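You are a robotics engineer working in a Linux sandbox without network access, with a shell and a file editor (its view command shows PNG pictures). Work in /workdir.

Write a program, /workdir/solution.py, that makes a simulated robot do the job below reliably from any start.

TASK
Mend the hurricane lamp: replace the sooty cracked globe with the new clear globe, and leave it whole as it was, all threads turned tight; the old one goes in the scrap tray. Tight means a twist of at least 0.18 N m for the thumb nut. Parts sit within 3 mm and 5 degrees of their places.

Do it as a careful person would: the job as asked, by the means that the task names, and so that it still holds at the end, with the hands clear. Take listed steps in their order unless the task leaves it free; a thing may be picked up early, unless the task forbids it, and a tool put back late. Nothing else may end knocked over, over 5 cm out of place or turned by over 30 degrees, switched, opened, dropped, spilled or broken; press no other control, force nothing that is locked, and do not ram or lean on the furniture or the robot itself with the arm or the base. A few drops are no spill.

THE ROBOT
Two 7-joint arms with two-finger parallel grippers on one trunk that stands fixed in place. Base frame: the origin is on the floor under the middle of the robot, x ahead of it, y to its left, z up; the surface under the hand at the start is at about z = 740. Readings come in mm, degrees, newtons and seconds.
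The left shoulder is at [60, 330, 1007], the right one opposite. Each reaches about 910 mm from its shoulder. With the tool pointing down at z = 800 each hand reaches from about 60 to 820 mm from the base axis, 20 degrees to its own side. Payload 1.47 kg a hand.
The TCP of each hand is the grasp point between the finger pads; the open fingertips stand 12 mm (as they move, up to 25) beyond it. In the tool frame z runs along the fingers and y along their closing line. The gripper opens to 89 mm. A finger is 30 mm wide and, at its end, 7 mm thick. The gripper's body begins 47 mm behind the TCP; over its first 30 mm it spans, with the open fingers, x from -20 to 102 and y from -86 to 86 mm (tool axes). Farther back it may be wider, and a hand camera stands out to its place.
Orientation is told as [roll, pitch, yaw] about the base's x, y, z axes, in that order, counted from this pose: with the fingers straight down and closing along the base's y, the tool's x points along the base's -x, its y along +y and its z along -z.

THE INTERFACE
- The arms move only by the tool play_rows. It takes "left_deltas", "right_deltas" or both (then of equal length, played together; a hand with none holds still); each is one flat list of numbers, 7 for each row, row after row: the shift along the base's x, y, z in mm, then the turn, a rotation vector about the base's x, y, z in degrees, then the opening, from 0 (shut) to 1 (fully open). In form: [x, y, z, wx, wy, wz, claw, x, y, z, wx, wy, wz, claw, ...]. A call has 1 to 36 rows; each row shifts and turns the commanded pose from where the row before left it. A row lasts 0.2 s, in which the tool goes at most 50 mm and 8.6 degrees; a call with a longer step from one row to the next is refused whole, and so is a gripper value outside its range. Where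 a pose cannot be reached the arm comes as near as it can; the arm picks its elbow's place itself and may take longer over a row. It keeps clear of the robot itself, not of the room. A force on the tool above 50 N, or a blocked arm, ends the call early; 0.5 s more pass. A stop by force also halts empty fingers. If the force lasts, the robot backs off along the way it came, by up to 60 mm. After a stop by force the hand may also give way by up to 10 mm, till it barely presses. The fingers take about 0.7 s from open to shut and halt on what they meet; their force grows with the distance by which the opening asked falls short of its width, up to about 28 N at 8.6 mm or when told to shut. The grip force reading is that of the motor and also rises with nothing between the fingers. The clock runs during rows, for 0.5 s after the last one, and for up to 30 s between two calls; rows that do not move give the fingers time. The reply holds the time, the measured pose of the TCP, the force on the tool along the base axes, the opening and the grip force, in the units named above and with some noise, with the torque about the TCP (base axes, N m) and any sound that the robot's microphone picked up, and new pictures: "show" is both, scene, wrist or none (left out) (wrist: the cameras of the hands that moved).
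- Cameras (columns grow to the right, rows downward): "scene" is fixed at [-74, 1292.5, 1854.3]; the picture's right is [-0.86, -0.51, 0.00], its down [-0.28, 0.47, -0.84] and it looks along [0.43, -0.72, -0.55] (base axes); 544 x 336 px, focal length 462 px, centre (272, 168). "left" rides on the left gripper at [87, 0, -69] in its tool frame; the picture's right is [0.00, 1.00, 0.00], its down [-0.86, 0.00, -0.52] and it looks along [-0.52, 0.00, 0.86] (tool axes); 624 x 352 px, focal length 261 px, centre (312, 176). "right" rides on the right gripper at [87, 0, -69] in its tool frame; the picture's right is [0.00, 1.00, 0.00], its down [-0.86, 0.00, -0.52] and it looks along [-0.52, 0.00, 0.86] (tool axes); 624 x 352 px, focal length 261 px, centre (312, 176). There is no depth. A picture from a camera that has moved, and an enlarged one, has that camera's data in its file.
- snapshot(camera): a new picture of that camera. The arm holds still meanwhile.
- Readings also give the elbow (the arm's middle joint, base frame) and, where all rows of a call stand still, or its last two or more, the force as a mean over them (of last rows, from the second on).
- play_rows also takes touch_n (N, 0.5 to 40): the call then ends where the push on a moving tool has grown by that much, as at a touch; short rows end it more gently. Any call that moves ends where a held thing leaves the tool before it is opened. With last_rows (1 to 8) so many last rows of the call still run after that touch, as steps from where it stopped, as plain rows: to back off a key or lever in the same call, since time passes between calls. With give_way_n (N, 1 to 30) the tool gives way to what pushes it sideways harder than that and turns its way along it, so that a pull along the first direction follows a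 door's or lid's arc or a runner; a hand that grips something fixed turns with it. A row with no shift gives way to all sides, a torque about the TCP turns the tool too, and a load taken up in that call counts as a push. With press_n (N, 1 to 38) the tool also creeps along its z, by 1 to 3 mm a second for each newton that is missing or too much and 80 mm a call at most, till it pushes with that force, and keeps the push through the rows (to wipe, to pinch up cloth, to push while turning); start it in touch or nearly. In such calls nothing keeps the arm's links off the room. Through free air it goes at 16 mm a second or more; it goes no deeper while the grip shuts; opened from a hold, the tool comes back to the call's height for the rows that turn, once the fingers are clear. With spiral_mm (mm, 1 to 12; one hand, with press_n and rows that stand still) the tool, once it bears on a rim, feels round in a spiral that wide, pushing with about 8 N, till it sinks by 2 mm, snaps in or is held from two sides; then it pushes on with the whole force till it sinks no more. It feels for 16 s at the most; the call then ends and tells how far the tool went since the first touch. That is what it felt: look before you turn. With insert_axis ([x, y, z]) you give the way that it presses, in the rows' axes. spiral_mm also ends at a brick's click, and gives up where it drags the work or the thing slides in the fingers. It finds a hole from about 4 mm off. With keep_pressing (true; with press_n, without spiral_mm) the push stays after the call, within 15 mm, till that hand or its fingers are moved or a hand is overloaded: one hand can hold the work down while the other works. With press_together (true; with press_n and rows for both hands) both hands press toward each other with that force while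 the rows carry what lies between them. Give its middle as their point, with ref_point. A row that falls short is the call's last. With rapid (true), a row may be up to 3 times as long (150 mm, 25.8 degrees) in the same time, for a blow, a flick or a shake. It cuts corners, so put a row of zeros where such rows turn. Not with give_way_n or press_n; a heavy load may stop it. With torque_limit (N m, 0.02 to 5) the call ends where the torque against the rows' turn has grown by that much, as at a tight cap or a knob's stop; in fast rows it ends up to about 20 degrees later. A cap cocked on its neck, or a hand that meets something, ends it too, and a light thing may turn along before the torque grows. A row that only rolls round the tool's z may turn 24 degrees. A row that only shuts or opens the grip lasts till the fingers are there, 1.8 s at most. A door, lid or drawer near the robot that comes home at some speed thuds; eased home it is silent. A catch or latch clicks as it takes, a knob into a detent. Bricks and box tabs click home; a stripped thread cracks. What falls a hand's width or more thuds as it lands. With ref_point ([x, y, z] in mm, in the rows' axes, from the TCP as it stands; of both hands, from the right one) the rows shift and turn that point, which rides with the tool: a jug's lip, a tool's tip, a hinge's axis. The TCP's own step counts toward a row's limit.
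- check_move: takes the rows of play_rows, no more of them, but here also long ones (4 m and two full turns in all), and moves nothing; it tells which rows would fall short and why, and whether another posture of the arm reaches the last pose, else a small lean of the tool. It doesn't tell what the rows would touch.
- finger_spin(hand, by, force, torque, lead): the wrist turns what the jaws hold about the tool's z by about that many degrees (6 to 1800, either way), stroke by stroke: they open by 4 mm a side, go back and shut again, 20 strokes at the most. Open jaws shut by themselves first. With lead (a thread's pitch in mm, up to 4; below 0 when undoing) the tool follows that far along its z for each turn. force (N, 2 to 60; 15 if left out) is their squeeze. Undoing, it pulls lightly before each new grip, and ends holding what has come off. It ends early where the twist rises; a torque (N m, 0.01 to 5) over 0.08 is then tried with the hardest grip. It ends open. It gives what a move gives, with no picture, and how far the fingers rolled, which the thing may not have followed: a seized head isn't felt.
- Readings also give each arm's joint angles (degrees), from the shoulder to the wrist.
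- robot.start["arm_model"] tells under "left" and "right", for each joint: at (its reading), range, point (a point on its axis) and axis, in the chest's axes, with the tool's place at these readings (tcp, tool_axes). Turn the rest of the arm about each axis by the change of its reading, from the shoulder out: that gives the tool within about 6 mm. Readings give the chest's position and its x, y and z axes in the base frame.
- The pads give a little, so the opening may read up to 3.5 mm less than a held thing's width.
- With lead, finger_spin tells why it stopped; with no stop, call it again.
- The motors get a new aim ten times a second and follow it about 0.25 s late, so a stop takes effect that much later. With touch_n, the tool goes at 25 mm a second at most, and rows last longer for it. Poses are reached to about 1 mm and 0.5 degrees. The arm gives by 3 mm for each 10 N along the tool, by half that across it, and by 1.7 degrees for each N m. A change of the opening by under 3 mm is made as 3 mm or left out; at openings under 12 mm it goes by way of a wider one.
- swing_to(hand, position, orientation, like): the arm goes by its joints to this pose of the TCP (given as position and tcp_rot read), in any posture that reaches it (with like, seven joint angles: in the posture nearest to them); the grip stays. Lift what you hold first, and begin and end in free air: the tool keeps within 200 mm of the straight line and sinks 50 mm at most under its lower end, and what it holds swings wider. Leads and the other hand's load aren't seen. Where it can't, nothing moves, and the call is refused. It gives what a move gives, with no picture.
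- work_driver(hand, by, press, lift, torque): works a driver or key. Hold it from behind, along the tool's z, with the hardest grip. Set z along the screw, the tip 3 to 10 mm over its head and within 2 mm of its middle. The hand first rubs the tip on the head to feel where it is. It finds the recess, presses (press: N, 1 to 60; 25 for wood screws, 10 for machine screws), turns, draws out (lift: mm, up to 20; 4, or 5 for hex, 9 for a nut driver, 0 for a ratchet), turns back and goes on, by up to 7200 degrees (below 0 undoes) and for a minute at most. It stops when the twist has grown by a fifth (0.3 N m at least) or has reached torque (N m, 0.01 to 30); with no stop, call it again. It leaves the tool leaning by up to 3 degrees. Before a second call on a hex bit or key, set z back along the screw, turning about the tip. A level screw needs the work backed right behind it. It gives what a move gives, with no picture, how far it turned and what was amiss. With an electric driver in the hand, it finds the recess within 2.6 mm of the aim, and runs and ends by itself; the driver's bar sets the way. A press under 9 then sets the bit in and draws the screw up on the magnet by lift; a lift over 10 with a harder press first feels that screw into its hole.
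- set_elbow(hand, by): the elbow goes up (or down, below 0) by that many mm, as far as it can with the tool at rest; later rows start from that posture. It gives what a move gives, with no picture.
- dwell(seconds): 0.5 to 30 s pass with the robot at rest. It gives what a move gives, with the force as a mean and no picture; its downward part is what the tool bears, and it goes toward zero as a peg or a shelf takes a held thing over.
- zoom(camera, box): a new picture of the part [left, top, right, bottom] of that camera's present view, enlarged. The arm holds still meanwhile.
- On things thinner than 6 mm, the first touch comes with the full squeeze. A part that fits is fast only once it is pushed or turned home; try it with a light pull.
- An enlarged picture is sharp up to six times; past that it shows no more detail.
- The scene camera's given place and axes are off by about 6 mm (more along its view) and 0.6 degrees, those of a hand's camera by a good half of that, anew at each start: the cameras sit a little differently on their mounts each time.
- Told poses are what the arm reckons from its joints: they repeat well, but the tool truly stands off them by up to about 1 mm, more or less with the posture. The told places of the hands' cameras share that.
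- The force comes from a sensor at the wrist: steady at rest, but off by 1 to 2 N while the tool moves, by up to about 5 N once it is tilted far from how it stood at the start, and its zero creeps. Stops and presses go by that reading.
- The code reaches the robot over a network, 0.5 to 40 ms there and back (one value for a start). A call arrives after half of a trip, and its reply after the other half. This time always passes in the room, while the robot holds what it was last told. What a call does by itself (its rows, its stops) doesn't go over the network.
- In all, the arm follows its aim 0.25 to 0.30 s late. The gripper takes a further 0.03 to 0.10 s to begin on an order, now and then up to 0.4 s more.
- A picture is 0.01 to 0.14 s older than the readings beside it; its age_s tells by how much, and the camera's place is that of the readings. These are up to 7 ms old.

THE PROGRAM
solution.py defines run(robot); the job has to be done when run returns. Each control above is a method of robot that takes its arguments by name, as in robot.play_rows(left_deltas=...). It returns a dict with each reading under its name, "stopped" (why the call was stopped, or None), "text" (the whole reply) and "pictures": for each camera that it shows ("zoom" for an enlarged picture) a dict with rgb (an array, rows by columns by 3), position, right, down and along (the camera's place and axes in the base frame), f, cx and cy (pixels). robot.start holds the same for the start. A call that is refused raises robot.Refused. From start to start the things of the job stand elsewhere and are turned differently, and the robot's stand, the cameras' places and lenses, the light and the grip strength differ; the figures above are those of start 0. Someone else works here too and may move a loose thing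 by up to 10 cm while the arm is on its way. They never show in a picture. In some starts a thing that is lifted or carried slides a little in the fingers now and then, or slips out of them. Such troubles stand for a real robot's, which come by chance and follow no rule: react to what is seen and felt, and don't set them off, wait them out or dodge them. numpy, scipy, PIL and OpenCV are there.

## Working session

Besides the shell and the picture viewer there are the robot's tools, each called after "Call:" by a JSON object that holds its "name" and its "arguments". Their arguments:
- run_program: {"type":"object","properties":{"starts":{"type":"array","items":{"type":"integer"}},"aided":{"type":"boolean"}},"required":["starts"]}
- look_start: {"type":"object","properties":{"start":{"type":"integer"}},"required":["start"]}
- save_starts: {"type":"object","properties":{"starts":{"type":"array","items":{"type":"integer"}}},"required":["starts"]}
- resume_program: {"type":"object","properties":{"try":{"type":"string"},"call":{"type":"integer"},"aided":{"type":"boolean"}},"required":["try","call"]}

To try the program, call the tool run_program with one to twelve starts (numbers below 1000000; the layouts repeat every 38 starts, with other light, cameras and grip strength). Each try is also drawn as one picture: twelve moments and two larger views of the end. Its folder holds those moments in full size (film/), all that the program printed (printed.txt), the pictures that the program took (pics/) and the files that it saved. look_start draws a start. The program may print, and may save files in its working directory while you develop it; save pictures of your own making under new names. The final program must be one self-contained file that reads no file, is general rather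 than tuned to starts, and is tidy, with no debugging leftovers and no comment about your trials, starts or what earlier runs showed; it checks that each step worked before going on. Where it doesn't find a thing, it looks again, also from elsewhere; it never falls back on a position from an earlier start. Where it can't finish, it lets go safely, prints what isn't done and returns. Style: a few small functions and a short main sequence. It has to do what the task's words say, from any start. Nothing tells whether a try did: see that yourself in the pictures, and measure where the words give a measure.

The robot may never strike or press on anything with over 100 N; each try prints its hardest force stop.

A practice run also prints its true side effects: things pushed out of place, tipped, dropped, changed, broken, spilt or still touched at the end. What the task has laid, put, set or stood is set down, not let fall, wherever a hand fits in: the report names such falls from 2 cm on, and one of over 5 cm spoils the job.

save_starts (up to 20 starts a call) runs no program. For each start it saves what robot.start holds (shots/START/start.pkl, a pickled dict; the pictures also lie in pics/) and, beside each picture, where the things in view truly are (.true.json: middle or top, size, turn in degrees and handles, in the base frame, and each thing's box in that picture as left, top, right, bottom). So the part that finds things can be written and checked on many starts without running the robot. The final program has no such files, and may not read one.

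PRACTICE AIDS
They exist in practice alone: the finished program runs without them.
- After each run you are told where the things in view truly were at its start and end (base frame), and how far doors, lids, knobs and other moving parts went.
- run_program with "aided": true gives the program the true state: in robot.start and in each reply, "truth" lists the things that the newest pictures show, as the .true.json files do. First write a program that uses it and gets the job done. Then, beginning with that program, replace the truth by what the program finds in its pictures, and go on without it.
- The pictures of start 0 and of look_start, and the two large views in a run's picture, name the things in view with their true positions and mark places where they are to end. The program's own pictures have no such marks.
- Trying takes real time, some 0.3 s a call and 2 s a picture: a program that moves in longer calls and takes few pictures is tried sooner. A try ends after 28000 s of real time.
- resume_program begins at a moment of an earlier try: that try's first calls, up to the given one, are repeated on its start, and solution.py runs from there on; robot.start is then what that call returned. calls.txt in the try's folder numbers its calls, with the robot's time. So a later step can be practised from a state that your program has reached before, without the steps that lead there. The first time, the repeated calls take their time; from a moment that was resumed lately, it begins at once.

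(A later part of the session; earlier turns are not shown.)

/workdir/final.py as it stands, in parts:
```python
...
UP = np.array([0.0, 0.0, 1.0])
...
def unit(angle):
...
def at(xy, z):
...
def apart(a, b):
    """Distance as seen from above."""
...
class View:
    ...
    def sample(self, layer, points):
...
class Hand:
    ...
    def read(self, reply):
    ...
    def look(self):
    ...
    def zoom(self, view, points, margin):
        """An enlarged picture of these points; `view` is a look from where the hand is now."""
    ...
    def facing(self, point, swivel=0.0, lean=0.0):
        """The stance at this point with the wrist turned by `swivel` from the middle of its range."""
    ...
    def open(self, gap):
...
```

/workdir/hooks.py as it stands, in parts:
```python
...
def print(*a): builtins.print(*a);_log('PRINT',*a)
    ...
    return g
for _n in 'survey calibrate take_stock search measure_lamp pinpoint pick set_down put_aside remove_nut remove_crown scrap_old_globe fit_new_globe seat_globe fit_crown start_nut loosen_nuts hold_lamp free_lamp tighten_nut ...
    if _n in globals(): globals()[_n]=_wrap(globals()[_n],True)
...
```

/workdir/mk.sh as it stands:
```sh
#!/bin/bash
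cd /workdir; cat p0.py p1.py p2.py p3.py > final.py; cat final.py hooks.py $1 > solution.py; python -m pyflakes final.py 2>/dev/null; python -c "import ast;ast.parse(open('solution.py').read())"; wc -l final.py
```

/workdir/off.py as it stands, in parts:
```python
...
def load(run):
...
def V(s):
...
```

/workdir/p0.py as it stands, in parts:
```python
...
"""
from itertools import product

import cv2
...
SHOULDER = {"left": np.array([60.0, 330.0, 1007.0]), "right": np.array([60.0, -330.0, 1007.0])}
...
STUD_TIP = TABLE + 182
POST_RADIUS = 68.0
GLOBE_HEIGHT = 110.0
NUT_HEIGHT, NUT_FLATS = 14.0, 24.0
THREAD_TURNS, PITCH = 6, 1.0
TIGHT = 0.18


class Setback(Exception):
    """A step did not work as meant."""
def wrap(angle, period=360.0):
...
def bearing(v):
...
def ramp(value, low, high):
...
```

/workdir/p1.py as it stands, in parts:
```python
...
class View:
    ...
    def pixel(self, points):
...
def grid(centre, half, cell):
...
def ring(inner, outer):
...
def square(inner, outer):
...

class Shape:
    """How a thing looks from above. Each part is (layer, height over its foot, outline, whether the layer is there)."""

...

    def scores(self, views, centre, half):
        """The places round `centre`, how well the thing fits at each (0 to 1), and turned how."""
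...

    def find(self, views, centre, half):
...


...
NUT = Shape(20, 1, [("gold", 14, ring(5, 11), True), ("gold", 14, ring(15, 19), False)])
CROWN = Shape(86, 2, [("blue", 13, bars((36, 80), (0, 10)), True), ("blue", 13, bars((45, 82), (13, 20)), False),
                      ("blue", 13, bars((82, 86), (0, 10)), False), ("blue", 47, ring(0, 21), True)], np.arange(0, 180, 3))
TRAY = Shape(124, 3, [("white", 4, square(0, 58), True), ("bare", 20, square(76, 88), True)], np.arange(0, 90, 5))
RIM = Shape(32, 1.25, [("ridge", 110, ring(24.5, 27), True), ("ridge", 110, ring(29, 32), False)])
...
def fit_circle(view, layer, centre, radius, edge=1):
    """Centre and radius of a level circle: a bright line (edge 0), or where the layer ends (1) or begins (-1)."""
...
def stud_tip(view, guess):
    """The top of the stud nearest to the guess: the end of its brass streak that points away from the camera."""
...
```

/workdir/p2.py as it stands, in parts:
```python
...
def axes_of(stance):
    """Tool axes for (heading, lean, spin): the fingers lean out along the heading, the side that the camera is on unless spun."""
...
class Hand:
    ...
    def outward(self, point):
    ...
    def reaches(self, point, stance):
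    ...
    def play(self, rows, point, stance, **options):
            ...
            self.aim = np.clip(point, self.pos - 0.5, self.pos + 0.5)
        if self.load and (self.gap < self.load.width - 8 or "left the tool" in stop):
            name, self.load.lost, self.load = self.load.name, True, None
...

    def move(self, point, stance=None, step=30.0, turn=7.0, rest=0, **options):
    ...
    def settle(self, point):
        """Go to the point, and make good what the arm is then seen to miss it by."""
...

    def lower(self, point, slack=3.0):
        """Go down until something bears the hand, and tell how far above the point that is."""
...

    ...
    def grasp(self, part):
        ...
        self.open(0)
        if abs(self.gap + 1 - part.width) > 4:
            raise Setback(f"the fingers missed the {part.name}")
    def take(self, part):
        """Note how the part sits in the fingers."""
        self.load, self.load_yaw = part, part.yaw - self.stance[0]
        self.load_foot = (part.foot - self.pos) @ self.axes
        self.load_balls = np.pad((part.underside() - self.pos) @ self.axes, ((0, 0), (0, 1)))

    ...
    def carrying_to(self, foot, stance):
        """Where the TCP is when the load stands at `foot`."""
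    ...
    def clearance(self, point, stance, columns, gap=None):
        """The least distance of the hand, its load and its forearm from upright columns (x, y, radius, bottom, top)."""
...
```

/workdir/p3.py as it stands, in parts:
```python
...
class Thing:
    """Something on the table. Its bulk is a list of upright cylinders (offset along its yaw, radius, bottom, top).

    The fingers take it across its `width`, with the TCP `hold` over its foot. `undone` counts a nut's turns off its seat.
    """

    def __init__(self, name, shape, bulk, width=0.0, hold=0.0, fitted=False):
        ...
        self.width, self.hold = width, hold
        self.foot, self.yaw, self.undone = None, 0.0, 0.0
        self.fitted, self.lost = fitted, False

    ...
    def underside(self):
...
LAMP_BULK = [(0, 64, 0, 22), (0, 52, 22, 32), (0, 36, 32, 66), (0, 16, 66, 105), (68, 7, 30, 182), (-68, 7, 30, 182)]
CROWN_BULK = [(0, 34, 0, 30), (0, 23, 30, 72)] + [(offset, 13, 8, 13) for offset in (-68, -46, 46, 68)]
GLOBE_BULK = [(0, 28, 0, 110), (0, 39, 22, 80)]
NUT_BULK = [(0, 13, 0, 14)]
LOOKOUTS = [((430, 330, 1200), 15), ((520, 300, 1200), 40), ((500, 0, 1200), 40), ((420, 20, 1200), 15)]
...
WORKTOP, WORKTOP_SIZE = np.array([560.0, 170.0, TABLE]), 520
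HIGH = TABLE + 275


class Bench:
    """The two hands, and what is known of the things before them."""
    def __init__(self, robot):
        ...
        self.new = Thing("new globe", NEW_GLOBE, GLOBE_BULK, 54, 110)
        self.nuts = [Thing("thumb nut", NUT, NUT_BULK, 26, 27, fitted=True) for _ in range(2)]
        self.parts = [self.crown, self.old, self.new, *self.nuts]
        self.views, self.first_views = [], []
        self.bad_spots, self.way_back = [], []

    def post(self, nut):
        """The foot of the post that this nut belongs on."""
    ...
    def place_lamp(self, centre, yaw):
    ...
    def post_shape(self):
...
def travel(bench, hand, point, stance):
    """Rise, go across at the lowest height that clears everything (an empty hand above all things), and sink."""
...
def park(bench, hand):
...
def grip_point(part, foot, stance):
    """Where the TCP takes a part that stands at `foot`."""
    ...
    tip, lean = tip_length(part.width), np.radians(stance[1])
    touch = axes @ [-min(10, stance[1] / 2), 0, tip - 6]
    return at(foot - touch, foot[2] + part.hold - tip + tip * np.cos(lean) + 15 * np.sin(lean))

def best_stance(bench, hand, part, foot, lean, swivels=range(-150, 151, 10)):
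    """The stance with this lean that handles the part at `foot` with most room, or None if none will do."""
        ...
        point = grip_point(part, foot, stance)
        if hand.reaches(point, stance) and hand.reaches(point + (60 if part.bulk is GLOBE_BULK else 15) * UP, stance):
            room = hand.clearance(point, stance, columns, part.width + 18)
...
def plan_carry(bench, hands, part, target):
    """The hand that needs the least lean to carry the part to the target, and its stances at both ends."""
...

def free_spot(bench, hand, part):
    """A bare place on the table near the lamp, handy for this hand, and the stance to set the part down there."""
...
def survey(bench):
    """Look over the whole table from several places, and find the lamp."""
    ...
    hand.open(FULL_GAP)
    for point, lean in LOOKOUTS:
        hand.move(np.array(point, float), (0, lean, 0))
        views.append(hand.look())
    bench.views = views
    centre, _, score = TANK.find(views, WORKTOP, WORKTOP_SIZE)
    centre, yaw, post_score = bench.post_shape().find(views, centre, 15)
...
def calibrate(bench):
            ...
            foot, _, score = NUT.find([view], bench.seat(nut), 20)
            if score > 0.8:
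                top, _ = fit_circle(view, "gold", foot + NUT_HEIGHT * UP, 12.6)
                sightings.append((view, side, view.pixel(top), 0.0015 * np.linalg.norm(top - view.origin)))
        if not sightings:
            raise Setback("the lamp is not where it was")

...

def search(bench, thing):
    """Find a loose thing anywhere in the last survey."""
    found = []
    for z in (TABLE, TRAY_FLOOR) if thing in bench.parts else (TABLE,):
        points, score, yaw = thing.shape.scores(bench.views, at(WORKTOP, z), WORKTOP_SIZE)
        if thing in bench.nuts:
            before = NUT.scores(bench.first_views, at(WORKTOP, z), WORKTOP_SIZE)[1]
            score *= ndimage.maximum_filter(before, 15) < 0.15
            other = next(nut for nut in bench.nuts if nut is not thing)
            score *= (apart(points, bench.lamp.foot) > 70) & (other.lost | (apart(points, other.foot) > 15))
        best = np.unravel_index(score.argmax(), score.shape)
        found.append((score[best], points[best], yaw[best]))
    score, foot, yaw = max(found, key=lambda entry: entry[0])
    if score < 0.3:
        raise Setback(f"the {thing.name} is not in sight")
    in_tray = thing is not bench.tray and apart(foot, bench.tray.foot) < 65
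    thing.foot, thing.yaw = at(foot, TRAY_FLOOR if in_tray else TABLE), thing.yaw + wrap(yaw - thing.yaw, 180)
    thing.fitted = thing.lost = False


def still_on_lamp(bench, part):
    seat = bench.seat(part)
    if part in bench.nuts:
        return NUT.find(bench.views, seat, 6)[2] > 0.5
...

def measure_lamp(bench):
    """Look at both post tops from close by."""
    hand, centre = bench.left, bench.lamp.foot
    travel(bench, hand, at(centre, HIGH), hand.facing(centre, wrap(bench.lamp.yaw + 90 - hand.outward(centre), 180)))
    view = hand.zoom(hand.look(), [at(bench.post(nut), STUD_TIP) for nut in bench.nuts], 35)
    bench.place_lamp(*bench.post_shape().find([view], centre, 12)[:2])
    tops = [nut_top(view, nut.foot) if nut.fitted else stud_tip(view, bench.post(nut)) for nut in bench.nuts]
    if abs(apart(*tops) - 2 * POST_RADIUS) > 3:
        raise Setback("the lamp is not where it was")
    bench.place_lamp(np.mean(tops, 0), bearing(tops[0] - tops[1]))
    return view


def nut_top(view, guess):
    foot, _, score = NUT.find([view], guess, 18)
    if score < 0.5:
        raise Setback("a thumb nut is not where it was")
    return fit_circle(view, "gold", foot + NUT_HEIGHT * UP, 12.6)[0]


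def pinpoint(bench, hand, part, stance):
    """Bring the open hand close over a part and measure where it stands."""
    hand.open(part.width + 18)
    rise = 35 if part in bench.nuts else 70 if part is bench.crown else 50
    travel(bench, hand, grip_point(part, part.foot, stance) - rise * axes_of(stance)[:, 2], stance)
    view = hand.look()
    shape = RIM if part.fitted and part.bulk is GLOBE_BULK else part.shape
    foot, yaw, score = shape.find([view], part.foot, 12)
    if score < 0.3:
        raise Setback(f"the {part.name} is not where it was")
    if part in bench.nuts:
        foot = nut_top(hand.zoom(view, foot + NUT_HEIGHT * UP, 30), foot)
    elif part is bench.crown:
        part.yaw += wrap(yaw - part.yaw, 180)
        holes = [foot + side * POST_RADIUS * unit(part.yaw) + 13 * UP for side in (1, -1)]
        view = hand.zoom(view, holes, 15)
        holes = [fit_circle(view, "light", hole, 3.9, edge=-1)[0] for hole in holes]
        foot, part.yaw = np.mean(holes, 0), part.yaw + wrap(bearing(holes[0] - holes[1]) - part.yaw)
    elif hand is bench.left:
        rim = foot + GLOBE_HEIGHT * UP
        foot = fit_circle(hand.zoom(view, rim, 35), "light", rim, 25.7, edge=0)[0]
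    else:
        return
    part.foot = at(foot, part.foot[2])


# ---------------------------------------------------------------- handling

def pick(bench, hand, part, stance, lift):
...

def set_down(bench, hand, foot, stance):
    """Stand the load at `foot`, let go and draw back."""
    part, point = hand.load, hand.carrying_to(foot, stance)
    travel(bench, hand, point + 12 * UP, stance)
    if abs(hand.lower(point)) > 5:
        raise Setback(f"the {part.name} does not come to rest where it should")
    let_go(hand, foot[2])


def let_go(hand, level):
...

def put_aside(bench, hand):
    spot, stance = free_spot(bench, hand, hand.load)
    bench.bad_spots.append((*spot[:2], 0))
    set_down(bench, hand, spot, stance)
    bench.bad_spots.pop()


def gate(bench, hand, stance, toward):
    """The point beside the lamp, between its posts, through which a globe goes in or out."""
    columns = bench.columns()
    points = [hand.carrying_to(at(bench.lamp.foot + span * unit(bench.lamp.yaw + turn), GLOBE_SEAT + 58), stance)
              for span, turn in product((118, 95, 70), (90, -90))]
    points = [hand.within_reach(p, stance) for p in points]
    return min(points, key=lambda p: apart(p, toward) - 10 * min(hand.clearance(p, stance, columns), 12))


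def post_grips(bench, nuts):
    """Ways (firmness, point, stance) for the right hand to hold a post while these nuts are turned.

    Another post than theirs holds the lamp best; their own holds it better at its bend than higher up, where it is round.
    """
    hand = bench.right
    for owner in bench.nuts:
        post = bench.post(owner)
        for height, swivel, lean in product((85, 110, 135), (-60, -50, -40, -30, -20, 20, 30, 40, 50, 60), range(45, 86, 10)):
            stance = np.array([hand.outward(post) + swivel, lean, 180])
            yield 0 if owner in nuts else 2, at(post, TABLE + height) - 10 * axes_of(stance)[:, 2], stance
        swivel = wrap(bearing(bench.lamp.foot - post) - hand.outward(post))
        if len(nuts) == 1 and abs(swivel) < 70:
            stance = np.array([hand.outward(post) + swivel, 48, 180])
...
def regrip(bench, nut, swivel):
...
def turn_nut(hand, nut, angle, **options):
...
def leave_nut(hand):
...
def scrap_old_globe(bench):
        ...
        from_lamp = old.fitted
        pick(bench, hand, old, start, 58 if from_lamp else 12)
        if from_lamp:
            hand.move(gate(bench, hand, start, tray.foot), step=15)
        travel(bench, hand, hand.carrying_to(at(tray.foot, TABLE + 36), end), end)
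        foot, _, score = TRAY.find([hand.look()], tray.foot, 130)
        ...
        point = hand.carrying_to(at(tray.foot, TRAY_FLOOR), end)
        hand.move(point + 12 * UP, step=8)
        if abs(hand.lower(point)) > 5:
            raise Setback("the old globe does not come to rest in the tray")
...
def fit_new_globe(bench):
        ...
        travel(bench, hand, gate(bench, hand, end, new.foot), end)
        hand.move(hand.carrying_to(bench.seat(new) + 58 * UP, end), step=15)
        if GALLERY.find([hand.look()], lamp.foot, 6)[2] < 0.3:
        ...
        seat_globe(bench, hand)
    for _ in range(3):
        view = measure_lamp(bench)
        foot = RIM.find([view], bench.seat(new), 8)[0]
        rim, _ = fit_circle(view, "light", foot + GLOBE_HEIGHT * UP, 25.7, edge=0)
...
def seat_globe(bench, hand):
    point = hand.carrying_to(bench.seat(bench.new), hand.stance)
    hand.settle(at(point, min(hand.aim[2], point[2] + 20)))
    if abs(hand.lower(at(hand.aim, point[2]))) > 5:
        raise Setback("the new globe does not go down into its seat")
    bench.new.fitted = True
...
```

```bash
cd /workdir; python - <<'E'
import re
s=open('p1.py').read()
s=s.replace('''TRAY = Shape(124, 3, [("white", 4, square(0, 58), True), ("bare", 20, square(76, 88), True)], np.arange(0, 90, 5))''',
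'''TRAY = Shape(110, 2, [("white", 4, square(0, 58), True), ("ridge", 25, square(66, 70), True),
                      ("white", 25, square(71, 78), False)], np.arange(0, 90, 3))''')
open('p1.py','w').write(s)
s=open('p3.py').read()
s=s.replace("CROWN_BULK = [(0, 34, 0, 30), (0, 23, 30, 72)] +","CROWN_BULK = [(0, 34, 0, 30), (0, 23, 30, 49), (0, 14, 49, 72)] +")
s=s.replace('''    touch = axes @ [-min(10, stance[1] / 2), 0, tip - 6]
    return at(foot - touch, foot[2] + part.hold - tip + tip * np.cos(lean) + 15 * np.sin(lean))''',
'''    touch = axes @ [-np.clip(stance[1] / 2, -10, 10), 0, tip - 4]
    return at(foot - touch, foot[2] + part.hold - tip + tip * np.cos(lean) + 15 * abs(np.sin(lean)))''')
open('p3.py','w').write(s)
from off import load
for r in('026_start45','026_start44'): print(load(r)[-1]['mount'].round(3).tolist())
E
cat > e1.py <<'E'
def nut_truth(robot,near):
    ts=[t for t in robot.snapshot(camera='left')['truth'] if t['name']=='thumb nut']
    t=min(ts,key=lambda t:apart(t['centre'],near));return np.array(t['centre'],float),t['yaw'],t.get('tilt')
@experiment
def run(robot):
    b,_=revive(robot);h=b.left;h.mount=np.array(MOUNT)
    for p in b.parts: p.fitted=p in(b.crown,b.new)
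    b.place_lamp((381,122),-95);nut=b.nuts[0];nut.foot=np.array([643,359,740.])
    h.open(44)
    for sw in(0,50,100,-50,-120):
        travel(b,h,nut.foot+62*UP,h.facing(nut.foot,sw));h.zoom(h.look(),nut.foot+12*UP,30)
    print(nut_truth(robot,nut.foot))
E
python - <<'E'
from off import load
open('/workdir/x.py','w').write(open('/workdir/exp.py').read()+'MOUNT=%s\n'%load('026_start45')[-1]['mount'].round(3).tolist()+open('/workdir/e1.py').read())
E
./mk.sh x.py
```

```text
[1.97, -4.802, -3.618, -0.047, -0.091, 0.879]
[-1.156, 0.455, 8.775, -0.004, 0.386, -0.136]
1094 final.py
```

Call:
{"name": "resume_program", "arguments": {"try": "runs/026_start45", "call": 495, "aided": true}}

```text
start 45: the program ran to its end; ended at 741 s after 23 calls; force stops 0; side effects: none; picture: runs/027_start45/film.png
truly, at the start (base frame, mm): lamp tank middle [398.0, 123.0, 831.0], turned -94.0 degrees; clear globe middle [397.0, -43.0, 795.0], turned 18.0 degrees; lamp crown middle [398.0, 123.0, 934.0], turned -94.0 degrees; thumb nut middle [402.0, 191.0, 918.0], turned -94.0 degrees; thumb nut middle [393.0, 55.0, 918.0], turned -94.0 degrees; sooty cracked globe middle [398.0, 123.0, 851.0], turned -94.0 degrees; scrap tray top [646.0, -149.0, 744.0], turned -89.0 degrees; scrap tray middle [646.0, -149.0, 752.0], turned -89.0 degrees
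truly, at the end (base frame, mm): lamp tank middle [381.0, 122.0, 831.0], turned -95.0 degrees; clear globe middle [383.0, 123.0, 851.0], turned 12.0 degrees; lamp crown middle [381.0, 122.0, 934.0], turned -95.0 degrees; thumb nut middle [643.0, 359.0, 752.0], turned -141.0 degrees; thumb nut middle [260.0, 20.0, 747.0], turned -99.0 degrees; sooty cracked globe middle [627.0, -150.0, 799.0], turned -129.0 degrees; scrap tray top [646.0, -149.0, 744.0], turned -89.0 degrees; hanging eye middle [720.0, 440.0, 764.0], turned -90.0 degrees; perch ring middle [565.0, 470.0, 746.0], turned -90.0 degrees; ant moat middle [730.0, 530.0, 752.0], turned -90.0 degrees; leaflet middle [839.0, -19.0, 873.0], turned -91.0 degrees; leaflet middle [929.0, 710.0, 873.0], turned -90.0 degrees
(array([643., 359., 752.]), -141.0, 90)
```

```bash
cd /workdir; python off.py 3 0.7 027_start45 1 3 5 7 9 2>&1 | tail -3
```

```text
(no output)
```

View /workdir/v/a.png

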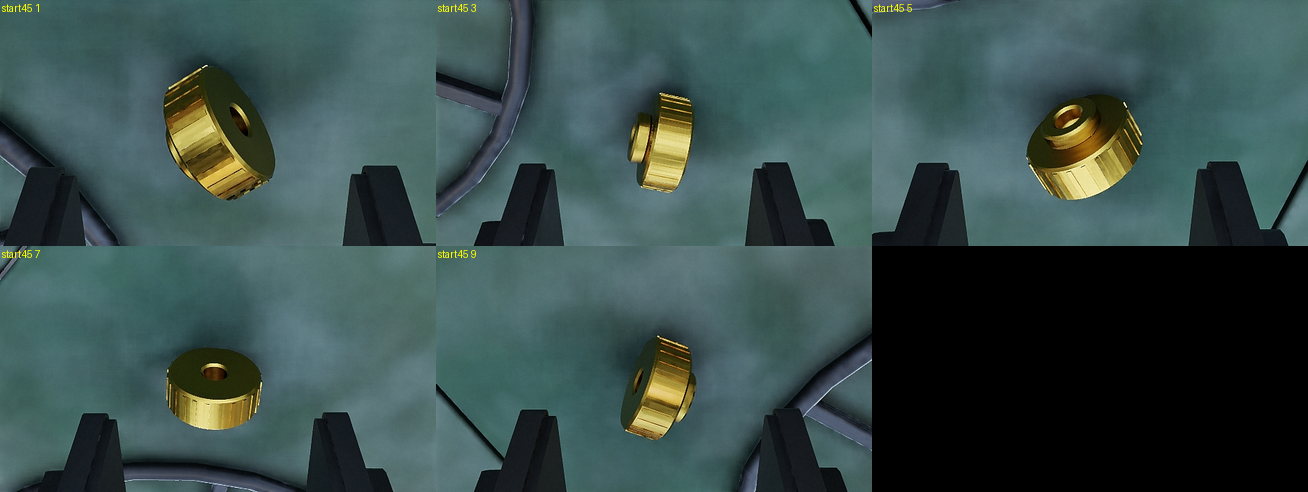

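```bash
cd /workdir; cat > t2.py <<'E'
from off import *
import os
out=[]
for r in sorted(glob.glob('runs/026_*')):
    S=load(os.path.basename(r))
    for i,s in enumerate(S):
        if s['zoom'] and s['tag'].endswith('start_nut/pinpoint'):
            v=V(s);g=at(s['pos'],740)
            try: top=nut_top(v,g)
            except Setback as e: out.append((r[14:],i,str(e)[:10]));continue
            pts=top+np.array([[rad*unit(a) for a in range(0,360,4)] for rad in(5,5.5,6,6.5,7)])
            f=v.sample('light',pts)
            out.append((r[14:],i,'%.2f %.2f'%(np.percentile(f,5)/np.median(f),f.std()/f.mean())))
print(out)
E
python t2.py
```

```text
[('42', 54, '0.87 0.07'), ('42', 58, '0.98 0.01'), ('44', 50, '0.98 0.02'), ('44', 54, '0.97 0.02'), ('45', 61, '0.08 0.40'), ('45', 69, '0.10 0.38'), ('45', 77, 'a thumb nu'), ('45', 83, 'a thumb nu'), ('64', 49, '0.96 0.04'), ('64', 53, '0.96 0.03'), ('72', 41, '0.91 0.05'), ('72', 45, '0.92 0.04'), ('74', 41, 'a thumb nu'), ('74', 47, '0.91 0.05'), ('74', 51, '0.95 0.02'), ('74', 59, '0.95 0.05')]
```

```bash
cd /workdir; cp p3.py p3_v2.py; cp p2.py p2_v2.py; cp p1.py p1_v2.py; python - <<'E'
def sub(f,pairs):
    s=open(f).read()
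    for a,b in pairs:
        assert s.count(a)==1,(f,a,s.count(a))
        s=s.replace(a,b)
    open(f,'w').write(s)
open('sub.py','w').write('''def sub(f,pairs):
    s=open(f).read()
    for a,b in pairs:
        assert s.count(a)==1,(f,a,s.count(a))
        s=s.replace(a,b)
    open(f,'w').write(s)
def fn(f,name,new):
    import re
    s=open(f).read()
    m=re.search(r'^def %s\\(.*?(?=^\\n\\n(?:def |class |# -|[A-Z_]+ =)|\\Z)'%name,s,re.S|re.M)
    assert m,name
    open(f,'w').write(s[:m.start()]+new.lstrip('\\n')+s[m.end():])
''')
from sub import fn
sub('p0.py',[("TIGHT = 0.18\n","TIGHT = 0.18\nSLIDE = 13.0\n")])
sub('p1.py',[('''class Shape:''','''def patch(along, across):
    """Two rectangles, mirrored about the first axis."""
    return lambda u, v: (along[0] <= u) & (u < along[1]) & (across[0] <= abs(v)) & (abs(v) < across[1])


class Shape:'''),
('''CROWN = Shape(86''','''BRASS_BIT = Shape(28, 2, [("brass", 10, ring(0, 9), True), ("brass", 10, ring(20, 28), False)])
NUT_ON_EDGE = Shape(17, 0.5, [("brass", 12, patch((-3, 7), (0, 12)), True), ("brass", 12, patch((-7, -3), (0, 6)), True),
                              ("brass", 12, patch((-7, -4), (8, 13)), False), ("brass", 12, patch((8, 11), (0, 13)), False)],
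                    np.arange(0, 360, 4))
CROWN = Shape(86''')])
sub('p2.py',[('''        if self.load and (self.gap < self.load.width - 8 or "left the tool" in stop):''','''        if self.load and (self.gap < self.load.width / 3 or "left the tool" in stop):'''),
('''        if abs(self.gap + 1 - part.width) > 4:''','''        if not (9 if part.tilt == 90 else part.width - 5) < self.gap < part.width + 3:'''),
('''np.pad((part.underside() - self.pos) @ self.axes''','''np.pad((part.underside() - SLIDE * UP - self.pos) @ self.axes'''),
('''        """Note how the part sits in the fingers."""''','''        """Note how the part sits in the fingers, and keep room under it in case it slides."""''')])
sub('p3.py',[
('''    The fingers take it across its `width`, with the TCP `hold` over its foot. `undone` counts a nut's turns off its seat.
''','''    The fingers take it across its `width`, with the TCP `hold` over its foot. `undone` counts a nut's turns off its seat,
    `tilt` is 90 for one on edge and 180 for one upside down, and `misses` are places where a close look did not find it.
'''),
('''        self.foot, self.yaw, self.undone = None, 0.0, 0.0
''','''        self.foot, self.yaw, self.tilt, self.undone, self.misses = None, 0.0, 0, 0.0, []
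'''),
('Thing("thumb nut", NUT, NUT_BULK','Thing("thumb nut", BRASS_BIT, NUT_BULK'),
('''HIGH = TABLE + 275
''','''HIGH = TABLE + 275
GLOBE_LIFT = 70
TAPS = [(0, 0), (0.9, 0), (0.9, 180), (0.9, 90), (0.9, 270), (1.8, 0), (1.8, 180), (1.5, 50), (1.5, 230), (1.5, 130), (1.5, 310)]
'''),
('''        self.bad_spots, self.way_back = [], []
''','''        self.bad_spots, self.way_back, self.surveys = [], [], 0
'''),
('''(60 if part.bulk is GLOBE_BULK else 15) * UP, stance):''','''(GLOBE_LIFT if part.bulk is GLOBE_BULK else 15) * UP, stance):'''),
('''        if hand.reaches(point, stance) and hand.reaches(point + ''','''        if abs(swivel) > 160 - 1.6 * abs(lean):
            continue
        if hand.reaches(point, stance) and hand.reaches(point + '''),
('''    for point, lean in LOOKOUTS:
        hand.move(np.array(point, float), (0, lean, 0))
        views.append(hand.look())
    bench.views = views
''','''    aside = 110 * np.sin(2.2 * bench.surveys)
    for (x, y, z), lean in LOOKOUTS:
        hand.move(np.array([x, y + aside, z]), (0, lean, 0))
        views.append(hand.look())
    bench.views, bench.surveys = views, bench.surveys + 1
'''),
('''            if score > 0.8:
                top, _ = fit_circle(view, "gold", foot + NUT_HEIGHT * UP, 12.6)
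                sightings.append((view, side, view.pixel(top), 0.0015 * np.linalg.norm(top - view.origin)))
''','''            if score > 0.8:
                with suppress(Setback):
                    top, _ = fit_circle(view, "gold", foot + NUT_HEIGHT * UP, 12.6)
                    sightings.append((view, side, view.pixel(top), 0.0015 * np.linalg.norm(top - view.origin)))
'''),
('GLOBE_SEAT + 58), stance)','GLOBE_SEAT + GLOBE_LIFT), stance)'),
('58 if from_lamp else 12','GLOBE_LIFT if from_lamp else 15'),
('bench.seat(new) + 58 * UP','bench.seat(new) + GLOBE_LIFT * UP'),
])
sub('p0.py',[("from itertools import product\n","from contextlib import suppress\nfrom itertools import product\n")])
fn('p3.py','free_spot','''
def free_spot(bench, hand, part, lean):
    """A bare place near the lamp and handy for the left hand, and the stance in which this hand sets the part down there."""
    points = grid(WORKTOP, WORKTOP_SIZE, 2)
    bare = np.max([view.sample("bare", points) * view.sample("seen", points) for view in bench.views], 0)
    room = 2 * ndimage.distance_transform_edt(ndimage.gaussian_filter(bare, 1) > 0.4)[::5, ::5]
    points, columns = points[::5, ::5], bench.columns(part)
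    for x, y, radius, *_ in [*columns, *bench.bad_spots]:
        room = np.minimum(room, apart(points, (x, y)) - radius - 15)
    size = 50 if part.tilt else max(abs(offset) + radius for offset, radius, _, _ in part.bulk)
    span = apart(points, SHOULDER["left"])
    fit = (room > size + 25) & (span > 350) & (span < 640) & (apart(points, bench.lamp.foot) > 150)
    cost = apart(points, bench.lamp.foot) - 2 * np.minimum(room - size, 70) + 0.2 * span
    for spot in points[fit][np.argsort(cost[fit])][:600]:
        stance = best_stance(bench, hand, part, spot, lean)
        if stance is not None and hand.clearance(grip_point(part, spot, stance), stance, columns, 60) > 20:
            leans = (0, *TIPPING) if part.tilt == 180 else (0,)
            if all(best_stance(bench, bench.left, part, spot, later) is not None for later in leans):
                return spot, stance
    raise Setback(f"there is no free place for the {part.name}")
''')
fn('p3.py','search','''
def search(bench, thing):
    """Find a loose thing anywhere in the last survey, most readily near where it was."""
    found = []
    for z in (TABLE, TRAY_FLOOR) if thing in bench.parts else (TABLE,):
        points, score, yaw = thing.shape.scores(bench.views, at(WORKTOP, z), WORKTOP_SIZE)
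        if thing in bench.nuts:
            score -= ndimage.maximum_filter(thing.shape.scores(bench.first_views, at(WORKTOP, z), WORKTOP_SIZE)[1], 9)
            other = next(nut for nut in bench.nuts if nut is not thing)
            score *= (apart(points, bench.lamp.foot) > 70) & (other.lost | (apart(points, other.foot) > 20))
        if thing.foot is not None and not thing.lost:
            score *= 1 - 0.5 * ramp(apart(points, thing.foot), 120, 200)
        for place in thing.misses:
            score *= 1 - 0.4 * (apart(points, place) < 20)
        best = np.unravel_index(score.argmax(), score.shape)
        found.append((score[best], points[best], yaw[best]))
    score, foot, yaw = max(found, key=lambda entry: entry[0])
    if score < 0.25:
        raise Setback(f"the {thing.name} is not in sight")
    in_tray = thing is not bench.tray and apart(foot, bench.tray.foot) < 65
    thing.foot, thing.yaw = at(foot, TRAY_FLOOR if in_tray else TABLE), thing.yaw + wrap(yaw - thing.yaw, 180)
    thing.fitted = thing.lost = False
''')
fn('p3.py','measure_lamp','''
def measure_lamp(bench):
    """Look at both post tops from close by, and from farther back if something behind them blurs their outlines."""
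    hand = bench.left
    for back in (0, 30, 60):
        centre = bench.lamp.foot
        stance = hand.facing(centre, wrap(bench.lamp.yaw + 90 - hand.outward(centre), 180))
        travel(bench, hand, at(centre - back * unit(stance[0]), HIGH), stance)
        view = hand.zoom(hand.look(), [at(bench.post(nut), STUD_TIP) for nut in bench.nuts], 35)
        centre, yaw, score = bench.post_shape().find([view], centre, 12)
        if score < 0.7:
            break
        bench.place_lamp(centre, yaw)
        with suppress(Setback):
            tops = [nut_top(view, nut.foot) if nut.fitted else stud_tip(view, bench.post(nut)) for nut in bench.nuts]
            if abs(apart(*tops) - 2 * POST_RADIUS) < 2:
                bench.place_lamp(np.mean(tops, 0), bearing(tops[0] - tops[1]))
                return view
    raise Setback("the lamp is not where it was")
''')
fn('p3.py','pinpoint','''
def pinpoint(bench, hand, part, stance):
    """Bring the open hand close over a part and measure where and how it stands."""
    hand.open(part.width + 18)
    rise = 35 if part in bench.nuts else 70 if part is bench.crown else 50
    travel(bench, hand, grip_point(part, part.foot, stance) - rise * axes_of(stance)[:, 2], stance)
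    view = hand.look()
    shape = RIM if part.fitted and part.bulk is GLOBE_BULK else part.shape
    foot, yaw, score = shape.find([view], part.foot, 12 if part.fitted else 30)
    if score < 0.3:
        part.misses.append(part.foot)
        raise Setback(f"the {part.name} is not where it was")
    if part in bench.nuts:
        part.tilt = 90
        if part.fitted or NUT.find([view], foot, 8)[2] > 0.8:
            view = hand.zoom(view, foot + NUT_HEIGHT * UP, 30)
            foot = nut_top(view, foot)
            face = view.sample("light", foot + np.array([[r * unit(a) for a in range(0, 360, 4)] for r in (5, 6, 7)]))
            part.tilt = 0 if part.fitted or np.percentile(face, 5) > 0.5 * np.median(face) else 180
    elif part is bench.crown:
        part.yaw += wrap(yaw - part.yaw, 180)
    elif hand is bench.left:
        rim = foot + GLOBE_HEIGHT * UP
        foot = fit_circle(hand.zoom(view, rim, 35), "light", rim, 25.7, edge=0)[0]
    elif apart(foot, part.foot) < 12:
        return
    part.foot = at(foot, part.foot[2])
''')
fn('p3.py','set_down','''
def set_down(bench, hand, foot, stance):
    """Stand the load at `foot`, let go and draw back."""
    part, point = hand.load, hand.carrying_to(foot, stance)
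    travel(bench, hand, point + (SLIDE + 8) * UP, stance)
    if not -5 < hand.lower(point) < SLIDE + 5:
        raise Setback(f"the {part.name} does not come to rest where it should")
    let_go(hand, foot[2])
''')
fn('p3.py','put_aside','''
def put_aside(bench, hand):
    spot, stance = free_spot(bench, hand, hand.load, hand.stance[1])
    bench.bad_spots.append((*spot[:2], 0))
    set_down(bench, hand, spot, stance)
    bench.bad_spots.pop()


def fetch(bench, part):
    """Bring a loose part to a place with room all round."""
    hand, stance, _ = plan_carry(bench, [bench.left, bench.right], part, part.foot)
    if hand is bench.right:
        park(bench, bench.left)
    pinpoint(bench, hand, part, stance)
    pick(bench, hand, part, stance, 15)
    put_aside(bench, hand)
    park(bench, bench.right)


def tap_home(hand, point, snag):
    """Lower the load over a stud, whose tip is `snag` above the point; where it lands on the tip, try a little aside."""
    for offset, angle in TAPS:
        aim = point + offset * unit(hand.stance[0] + angle)
        hand.move(at(hand.aim, point[2] + snag + 4), step=5)
        hand.settle(aim + (snag + 4) * UP)
        if hand.lower(at(hand.aim, point[2]), tries=2) < 3:
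            return
    raise Setback(f"the {hand.load.name} does not go down over the stud")
''')
sub('p2.py',[('''    def lower(self, point, slack=3.0):''','''    def lower(self, point, tries=3):'''),
('''        for _ in range(3):
            self.move(point - 6 * UP, step=1.2, touch_n=3)
            if self.pos[2] - point[2] < slack:''','''        for _ in range(tries):
            self.move(point - 6 * UP, step=1.2, touch_n=3)
            if self.pos[2] - point[2] < 3:''')])
sub('p3.py',[('''GLOBE_LIFT = 70
''','''GLOBE_LIFT = 70
TIPPING = (70, -25)
''')])
fn('p3.py','start_nut','''
def tip_nut(bench, nut, stance, lean):
    """Take a loose nut in this stance and set it down with another lean, so that it comes to lie a quarter turn on."""
    hand = bench.left
    pick(bench, hand, nut, stance, 30)
    spot, stance = free_spot(bench, hand, nut, lean)
    hand.load_foot = (spot - grip_point(nut, spot, stance)) @ axes_of(stance)
    travel(bench, hand, hand.carrying_to(spot, stance) + 35 * UP, stance)
    set_down(bench, hand, spot, stance)


def edge_stance(bench, nut):
    """Look straight down on a nut that is on edge; the stance that takes it with its collar away from the camera, if any."""
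    hand = bench.left
    stance = hand.facing(nut.foot, lean=25)
    travel(bench, hand, nut.foot + 220 * UP - axes_of(stance) @ [87, 0, -69], stance)
    foot, nut.yaw, score = NUT_ON_EDGE.find([hand.zoom(hand.look(), nut.foot + 12 * UP, 40)], nut.foot, 12)
    if score > 0.4:
        nut.foot = foot
        return best_stance(bench, hand, nut, foot, 0, [np.clip(wrap(nut.yaw - hand.outward(foot)), -160, 160)])


def lay_nut_flat(bench, nut):
    """See that a loose nut lies collar down and free, and give the stance that takes it."""
    hand = bench.left
    for _ in range(8):
        stance = best_stance(bench, hand, nut, nut.foot, 0)
        if stance is not None:
            pinpoint(bench, hand, nut, stance)
            if nut.tilt == 0:
                return stance
            stance = edge_stance(bench, nut) if nut.tilt == 90 else None
        if stance is not None:
            tip_nut(bench, nut, stance, 60)
            continue
        fetch(bench, nut)
        stance = best_stance(bench, hand, nut, nut.foot, TIPPING[0])
        if nut.tilt == 180 and stance is not None:
            travel(bench, hand, grip_point(nut, nut.foot, stance) + 40 * UP, stance)
            tip_nut(bench, nut, stance, TIPPING[1])
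    raise Setback("a thumb nut will not lie flat")


def start_nut(bench, nut):
    """Set a nut on its stud and give it its first turns."""
    hand = bench.left
    remove_nut(bench, nut)
    pick(bench, hand, nut, lay_nut_flat(bench, nut), 15)
    seat = bench.seat(nut)
    travel(bench, hand, seat + (nut.hold + 28) * UP, hand.facing(seat, 150))
    top = hand.pos + hand.axes @ hand.load_foot + NUT_HEIGHT * UP
    view = hand.zoom(hand.look(), [top, at(seat, STUD_TIP)], 18)
    tip = fit_circle(view, "light", stud_tip(view, seat), 2.0)[0]
    hole, radius = fit_circle(view, "light", top, 3.85, edge=-1)
    if radius < 3.72:
        raise Setback("a thumb nut has slid in the fingers")
    tap_home(hand, at(tip - (hole - hand.pos), seat[2] + nut.hold), STUD_TIP - seat[2])
    hand.load, nut.fitted, nut.foot = None, True, at(tip, seat[2])
    hand.move(hand.aim, press_n=3, rest=1)
    turn_nut(hand, nut, -300, torque_limit=0.15)
    regrip(bench, nut, 150)
    turn_nut(hand, nut, -300, torque_limit=0.15)
    if not holds_fast(hand):
        nut.foot, nut.fitted, nut.undone = hand.pos - nut.hold * UP, False, THREAD_TURNS
        hand.take(nut)
        raise Setback("a thumb nut has not caught its thread")
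    leave_nut(hand)
''')
sub('p3.py',[('''    if abs(hand.lower(at(hand.aim, point[2]))) > 5:
        raise Setback("the new globe''','''    if not -5 < hand.lower(at(hand.aim, point[2])) < SLIDE + 5:
        raise Setback("the new globe'''),
('''point[2] + 20)))''','''point[2] + SLIDE + 12)))'''),
('''        hand.move(point + 12 * UP, step=8)
        if abs(hand.lower(point)) > 5:''','''        hand.move(point + (SLIDE + 8) * UP, step=8)
        if not -5 < hand.lower(point) < SLIDE + 5:''')])
s=open('p3.py').read().replace('TABLE + 36','TABLE + 48');open('p3.py','w').write(s)
s=open('hooks.py').read().replace("stand_up fetch","stand_up fetch tip_nut lay_nut_flat edge_stance tap_home");open('hooks.py','w').write(s)
E
cat >> exp.py <<'E'
def setup(robot,mount,lamp,fitted,places):
    b,_=revive(robot);b.left.mount=np.array(mount)
    P=dict(crown=b.crown,old=b.old,new=b.new,n0=b.nuts[0],n1=b.nuts[1],tray=b.tray)
    for k,p in P.items(): p.fitted=k in fitted
    b.place_lamp(lamp[:2],lamp[2]);b.lamp.yaw=lamp[2];b.place_lamp(lamp[:2],lamp[2])
    for k,v in places.items():
        P[k].foot=at(v,TRAY_FLOOR if k=='old' else TABLE);P[k].yaw=v[2] if len(v)>2 else 0
        if k[0]=='n' and k!='new': P[k].undone=6
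    return b
E
cat > e1.py <<'E'
@experiment
def run(robot):
    b=setup(robot,[1.97,-4.802,-3.618,-0.047,-0.091,0.879],(381,122,-95),('crown','new'),dict(n0=(643,359),n1=(260,20),old=(627,-150),tray=(646,-149)))
    survey(b);h=b.left;nut=b.nuts[0]
    st=lay_nut_flat(b,nut)
    print('flat 1')
    fetch(b,nut);nut.tilt=180;fetch(b,nut)
    st=best_stance(b,h,nut,nut.foot,70);travel(b,h,grip_point(nut,nut.foot,st)+40*UP,st);tip_nut(b,nut,st,-25)
    h.look()
    st=best_stance(b,h,nut,nut.foot,0);pinpoint(b,h,nut,st)
    if nut.tilt==90:
        edge_stance(b,nut);st=h.facing(nut.foot,np.clip(wrap(nut.yaw+180-h.outward(nut.foot)),-160,160));travel(b,h,nut.foot+70*UP,st);tip_nut(b,nut,st,60)
    print('now upside down?')
    lay_nut_flat(b,nut)
    print('flat 2')
E
cat exp.py e1.py > x.py; ./mk.sh x.py
```

```text
1186 final.py
```

Call:
{"name": "resume_program", "arguments": {"try": "runs/026_start45", "call": 495, "aided": true}}

```text
start 45: the program crashed; ended at 809 s after 71 calls; force stops 0; side effects: none; picture: runs/028_start45/film.png
truly, at the start (base frame, mm): lamp tank middle [398.0, 123.0, 831.0], turned -94.0 degrees; clear globe middle [397.0, -43.0, 795.0], turned 18.0 degrees; lamp crown middle [398.0, 123.0, 934.0], turned -94.0 degrees; thumb nut middle [402.0, 191.0, 918.0], turned -94.0 degrees; thumb nut middle [393.0, 55.0, 918.0], turned -94.0 degrees; sooty cracked globe middle [398.0, 123.0, 851.0], turned -94.0 degrees; scrap tray top [646.0, -149.0, 744.0], turned -89.0 degrees; scrap tray middle [646.0, -149.0, 752.0], turned -89.0 degrees
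truly, at the end (base frame, mm): lamp tank middle [381.0, 122.0, 831.0], turned -95.0 degrees; clear globe middle [383.0, 123.0, 851.0], turned 12.0 degrees; thumb nut middle [420.0, 301.0, 747.0], turned -179.0 degrees; thumb nut middle [260.0, 20.0, 747.0], turned -99.0 degrees; sooty cracked globe middle [627.0, -150.0, 799.0], turned -129.0 degrees; scrap tray top [646.0, -149.0, 744.0], turned -89.0 degrees; perch ring middle [565.0, 470.0, 746.0], turned -90.0 degrees; hanging eye middle [720.0, 440.0, 764.0], turned -90.0 degrees
flat 1
Traceback (most recent call last):
  File "solution.py", line 1280, in run
    try: f(robot)
         ~^^^^^^^
  File "solution.py", line 1300, in run
    st=best_stance(b,h,nut,nut.foot,70);travel(b,h,grip_point(nut,nut.foot,st)+40*UP,st);tip_nut(b,nut,st,-25)
                                                   ~~~~~~~~~~^^^^^^^^^^^^^^^^^
  File "solution.py", line 537, in grip_point
    axes = axes_of(stance)
  File "solution.py", line 233, in axes_of
    heading, lean, spin = stance
    ^^^^^^^^^^^^^^^^^^^
TypeError: cannot unpack non-iterable NoneType object
```

```bash
cd /workdir; cat > lg.sh <<'E'
#!/bin/bash
# lg.sh RUN regex [drop-names]
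grep -E "$2" runs/$1/log.txt | sed -E "s/(${3:-zzz})\[[^]]*\](T[0-9]+)? ?//g; s/\.0([],)])/\1/g; s/, /,/g; s/  +/ /g" | cut -c1-${W:-200}
E
chmod +x lg.sh; ./lg.sh $(ls runs | tail -1) 'PIC.*snap|PRINT|!|STOP|tip_nut|lower|grasp|EDGE|Error' 'tank|clear|sooty|tray|crown' | head -60
```

```text
 729.3 PIC 0 call 7 snapshot nut[643,359,752,-141]T90 nut[260,20,747,-99] 
 730.7 PIC 1 call 9 snapshot nut[643,359,752,-141]T90 nut[260,20,747,-99] 
 733.5 PIC 2 call 11 snapshot nut[643,359,752,-141]T90 nut[260,20,747,-99] 
 734.8 PIC 3 call 13 snapshot nut[643,359,752,-141]T90 nut[260,20,747,-99] 
 743.6 PIC 4 call 18 snapshot nut[643,359,752,-141]T90 nut[260,20,747,-99] 
 748.6 PIC 5 call 22 snapshot nut[643,359,752,-141]T90 nut[260,20,747,-99] 
 748.6 find NUT_ON_EDGE [637,359,740] 12 -> ([643.5,359.5,740],308,0.85)
 748.6 > tip_nut thumb nut [-52,0,0] 60
 755.8 grasp L thumb nut -> None pos [644.2,358.9,767.2] F [-0.3,0.6,-0.7] tw 0.01 gap 23.5 J [-23,40,24,99,-21,46,-41]
 767.4 lower L [403.05,351.28,767.45] -> -2.05 pos [403,350.1,765.4] F [-0.2,1.1,0.1] tw -0.01 gap 23.5 J [-115,59,66,158,10,18,-120]
 778.8 PIC 7 call 39 snapshot nut[407,343,747,-173] nut[260,20,747,-99] 
 778.8 PRINT flat 1
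 780.4 PIC 9 call 43 snapshot nut[407,343,747,-173] nut[260,20,747,-99] 
 785.0 grasp L thumb nut -> None pos [407.6,343.6,766.6] F [-0.5,0.4,-0.4] tw 0 gap 25.5 J [-130,-4,129,154,8,24,-6]
 792.3 lower L [419.73,299.73,766.6] -> -0.000158 pos [420.6,299.5,766.6] F [-0.1,0.5,-0.5] tw 0 gap 25.5 J [-128,-7,135,151,11,25,-8]
 796.1 PIC 11 call 57 snapshot nut[420,300,747,-179] nut[260,20,747,-99] 
 801.0 grasp L thumb nut -> None pos [419.7,300.8,767.1] F [-0.4,0.3,-0.6] tw 0.01 gap 25.5 J [-123,-7,130,151,13,25,-9]
 807.1 lower L [419.8,300.36,767.1] -> 0.101 pos [419.6,300.4,767.2] F [0,0.4,-0.9] tw 0.01 gap 25.5 J [-125,-7,131,151,12,25,-9]
 st=best_stance(b,h,nut,nut.foot,70);travel(b,h,grip_point(nut,nut.foot,st)+40*UP,st);tip_nut(b,nut,st,-25)
TypeError: cannot unpack non-iterable NoneType object
```

```bash
cd /workdir; python - <<'E'
from sub import *
fn('p3.py','free_spot','''
def free_spot(bench, hand, part, lean):
    """A bare place near the lamp and handy for the left hand, and the stance in which this hand sets the part down there."""
    points = grid(WORKTOP, WORKTOP_SIZE, 2)
    bare = np.max([view.sample("bare", points) * view.sample("seen", points) for view in bench.views], 0)
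    room = 2 * ndimage.distance_transform_edt(ndimage.gaussian_filter(bare, 1) > 0.4)[::5, ::5]
    points, columns = points[::5, ::5], bench.columns(part)
    crowd = np.vstack([columns, [(x, y, 0, TABLE, TABLE + 45) for x, y, _ in points[room == 0]]])
    for x, y, radius, *_ in [*columns, *bench.bad_spots]:
        room = np.minimum(room, apart(points, (x, y)) - radius - 15)
    size = max(abs(offset) + radius for offset, radius, _, _ in part.bulk)
    span = apart(points, SHOULDER["left"])
    fit = (room > size + 25) & (span > (550 if part.tilt else 350)) & (span < 640) & (apart(points, bench.lamp.foot) > 150)
    cost = apart(points, bench.lamp.foot) - 2 * np.minimum(room - size, 70) + 0.2 * span
    uses = [(hand, lean), (bench.left, 0)] + [(bench.left, tipping) for tipping in TIPPING if part.tilt == 180]
    for spot in points[fit][np.argsort(cost[fit])][:600]:
        stances = [best_stance(bench, user, part, spot, needed) for user, needed in uses]
        if all(stance is not None and user.clearance(grip_point(part, spot, stance), stance, crowd, 60) > 15
               for (user, _), stance in zip(uses, stances)):
            return spot, stances[0]
    raise Setback(f"there is no free place for the {part.name}")
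''')
E
cat > e1.py <<'E'
@experiment
def run(robot):
    b=setup(robot,[1.97,-4.802,-3.618,-0.047,-0.091,0.879],(381,122,-95),('crown','new'),dict(n0=(643,359),n1=(260,20),old=(627,-150),tray=(646,-149)))
    survey(b);h=b.left;nut=b.nuts[0]
    for k in range(3):
        pinpoint(b,h,nut,best_stance(b,h,nut,nut.foot,0))
        if nut.tilt==0:
            nut.tilt=180;pick(b,h,nut,h.stance,15);put_aside(b,h)
            st=best_stance(b,h,nut,nut.foot,70);travel(b,h,grip_point(nut,nut.foot,st)+40*UP,st);tip_nut(b,nut,st,-25)
            pinpoint(b,h,nut,best_stance(b,h,nut,nut.foot,0))
        if nut.tilt==90:
            edge_stance(b,nut);st=h.facing(nut.foot,np.clip(wrap(nut.yaw+180-h.outward(nut.foot)),-160,160));travel(b,h,nut.foot+70*UP,st);tip_nut(b,nut,st,60)
        print('now upside down?')
        lay_nut_flat(b,nut)
        print('flat 2')
E
cat exp.py e1.py > x.py; ./mk.sh x.py
```

```text
1187 final.py
```

Call:
{"name": "resume_program", "arguments": {"try": "runs/026_start45", "call": 495, "aided": true}}

```text
start 45: the program crashed; ended at 785 s after 43 calls; force stops 0; side effects: hurr tank is still touched; picture: runs/029_start45/film.png
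truly, at the start (base frame, mm): lamp tank middle [398.0, 123.0, 831.0], turned -94.0 degrees; clear globe middle [397.0, -43.0, 795.0], turned 18.0 degrees; lamp crown middle [398.0, 123.0, 934.0], turned -94.0 degrees; thumb nut middle [402.0, 191.0, 918.0], turned -94.0 degrees; thumb nut middle [393.0, 55.0, 918.0], turned -94.0 degrees; sooty cracked globe middle [398.0, 123.0, 851.0], turned -94.0 degrees; scrap tray top [646.0, -149.0, 744.0], turned -89.0 degrees; scrap tray middle [646.0, -149.0, 752.0], turned -89.0 degrees
truly, at the end (base frame, mm): 
now upside down?
Traceback (most recent call last):
  File "solution.py", line 1281, in run
    try: f(robot)
         ~^^^^^^^
  File "solution.py", line 1307, in run
    lay_nut_flat(b,nut)
    ~~~~~~~~~~~~^^^^^^^
  File "solution.py", line 1208, in g
    try: r=f(*a,**k)
           ~^^^^^^^^
  File "solution.py", line 969, in lay_nut_flat
    pinpoint(bench, hand, nut, stance)
    ~~~~~~~~^^^^^^^^^^^^^^^^^^^^^^^^^^
  File "solution.py", line 1208, in g
    try: r=f(*a,**k)
           ~^^^^^^^^
  File "solution.py", line 723, in pinpoint
    travel(bench, hand, grip_point(part, part.foot, stance) - rise * axes_of(stance)[:, 2], stance)
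    ~~~~~~^^^^^^^^^^^^^^^^^^^^^^^^^^^^^^^^^^^^^^^^^^^^^^^^^^^^^^^^^^^^^^^^^^^^^^^^^^^^^^^^^^^^^^^^^
  File "solution.py", line 521, in travel
    raise Setback("there is no free way")
<run_path>.Setback: there is no free way
```

```bash
cd /workdir; ./lg.sh $(ls runs | tail -1) 'PIC.*snap|PRINT|!|STOP|tip_nut|lower|grasp|EDGE|Error' 'tank|clear|sooty|tray|crown' | sed -E 's/nut\[260[^]]*\]//; s/ F \[[^]]*\] tw [^ ]*//; s/call [0-9]+ snapshot//' | tail -n +5 | head -70
```

```text
 744.9 PIC 4  nut[643,359,752,-141]T90  
 750.0 PIC 5  nut[643,359,752,-141]T90  
 750.0 find NUT_ON_EDGE [637,359,740] 12 -> ([643,359.5,740],308,0.851)
 758.9 > tip_nut thumb nut [128,0,0] 60
 763.5 grasp L thumb nut -> None pos [642.5,359.8,766.5] gap 23.5 J [-16,38,15,100,-13,44,134]
 781.4 lower L [437.99,-54.4,767.45] -> -1.45 pos [438.1,-54.2,766] gap 23.5 J [16,31,35,135,-144,52,151]
 783.6 PRINT now upside down?
```

```bash
cd /workdir; ls runs/029_start45/film | head -20; python - <<'E'
from PIL import Image
import glob
fs=sorted(glob.glob('/workdir/runs/029_start45/film/*'))
print(fs[-4:])
im=Image.open('/workdir/runs/029_start45/film.png');print(im.size)
im.crop((0,400,1280,1000)).save('/workdir/v/a.png')
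E
```

```text
00_720s.png
01_720s.png
02_720s.png
03_720s.png
04_720s.png
05_720s.png
06_759s.png
07_759s.png
08_759s.png
09_759s.png
10_785s.png
11_785s.png
['/workdir/runs/029_start45/film/08_759s.png', '/workdir/runs/029_start45/film/09_759s.png', '/workdir/runs/029_start45/film/10_785s.png', '/workdir/runs/029_start45/film/11_785s.png']
(1280, 1000)
```

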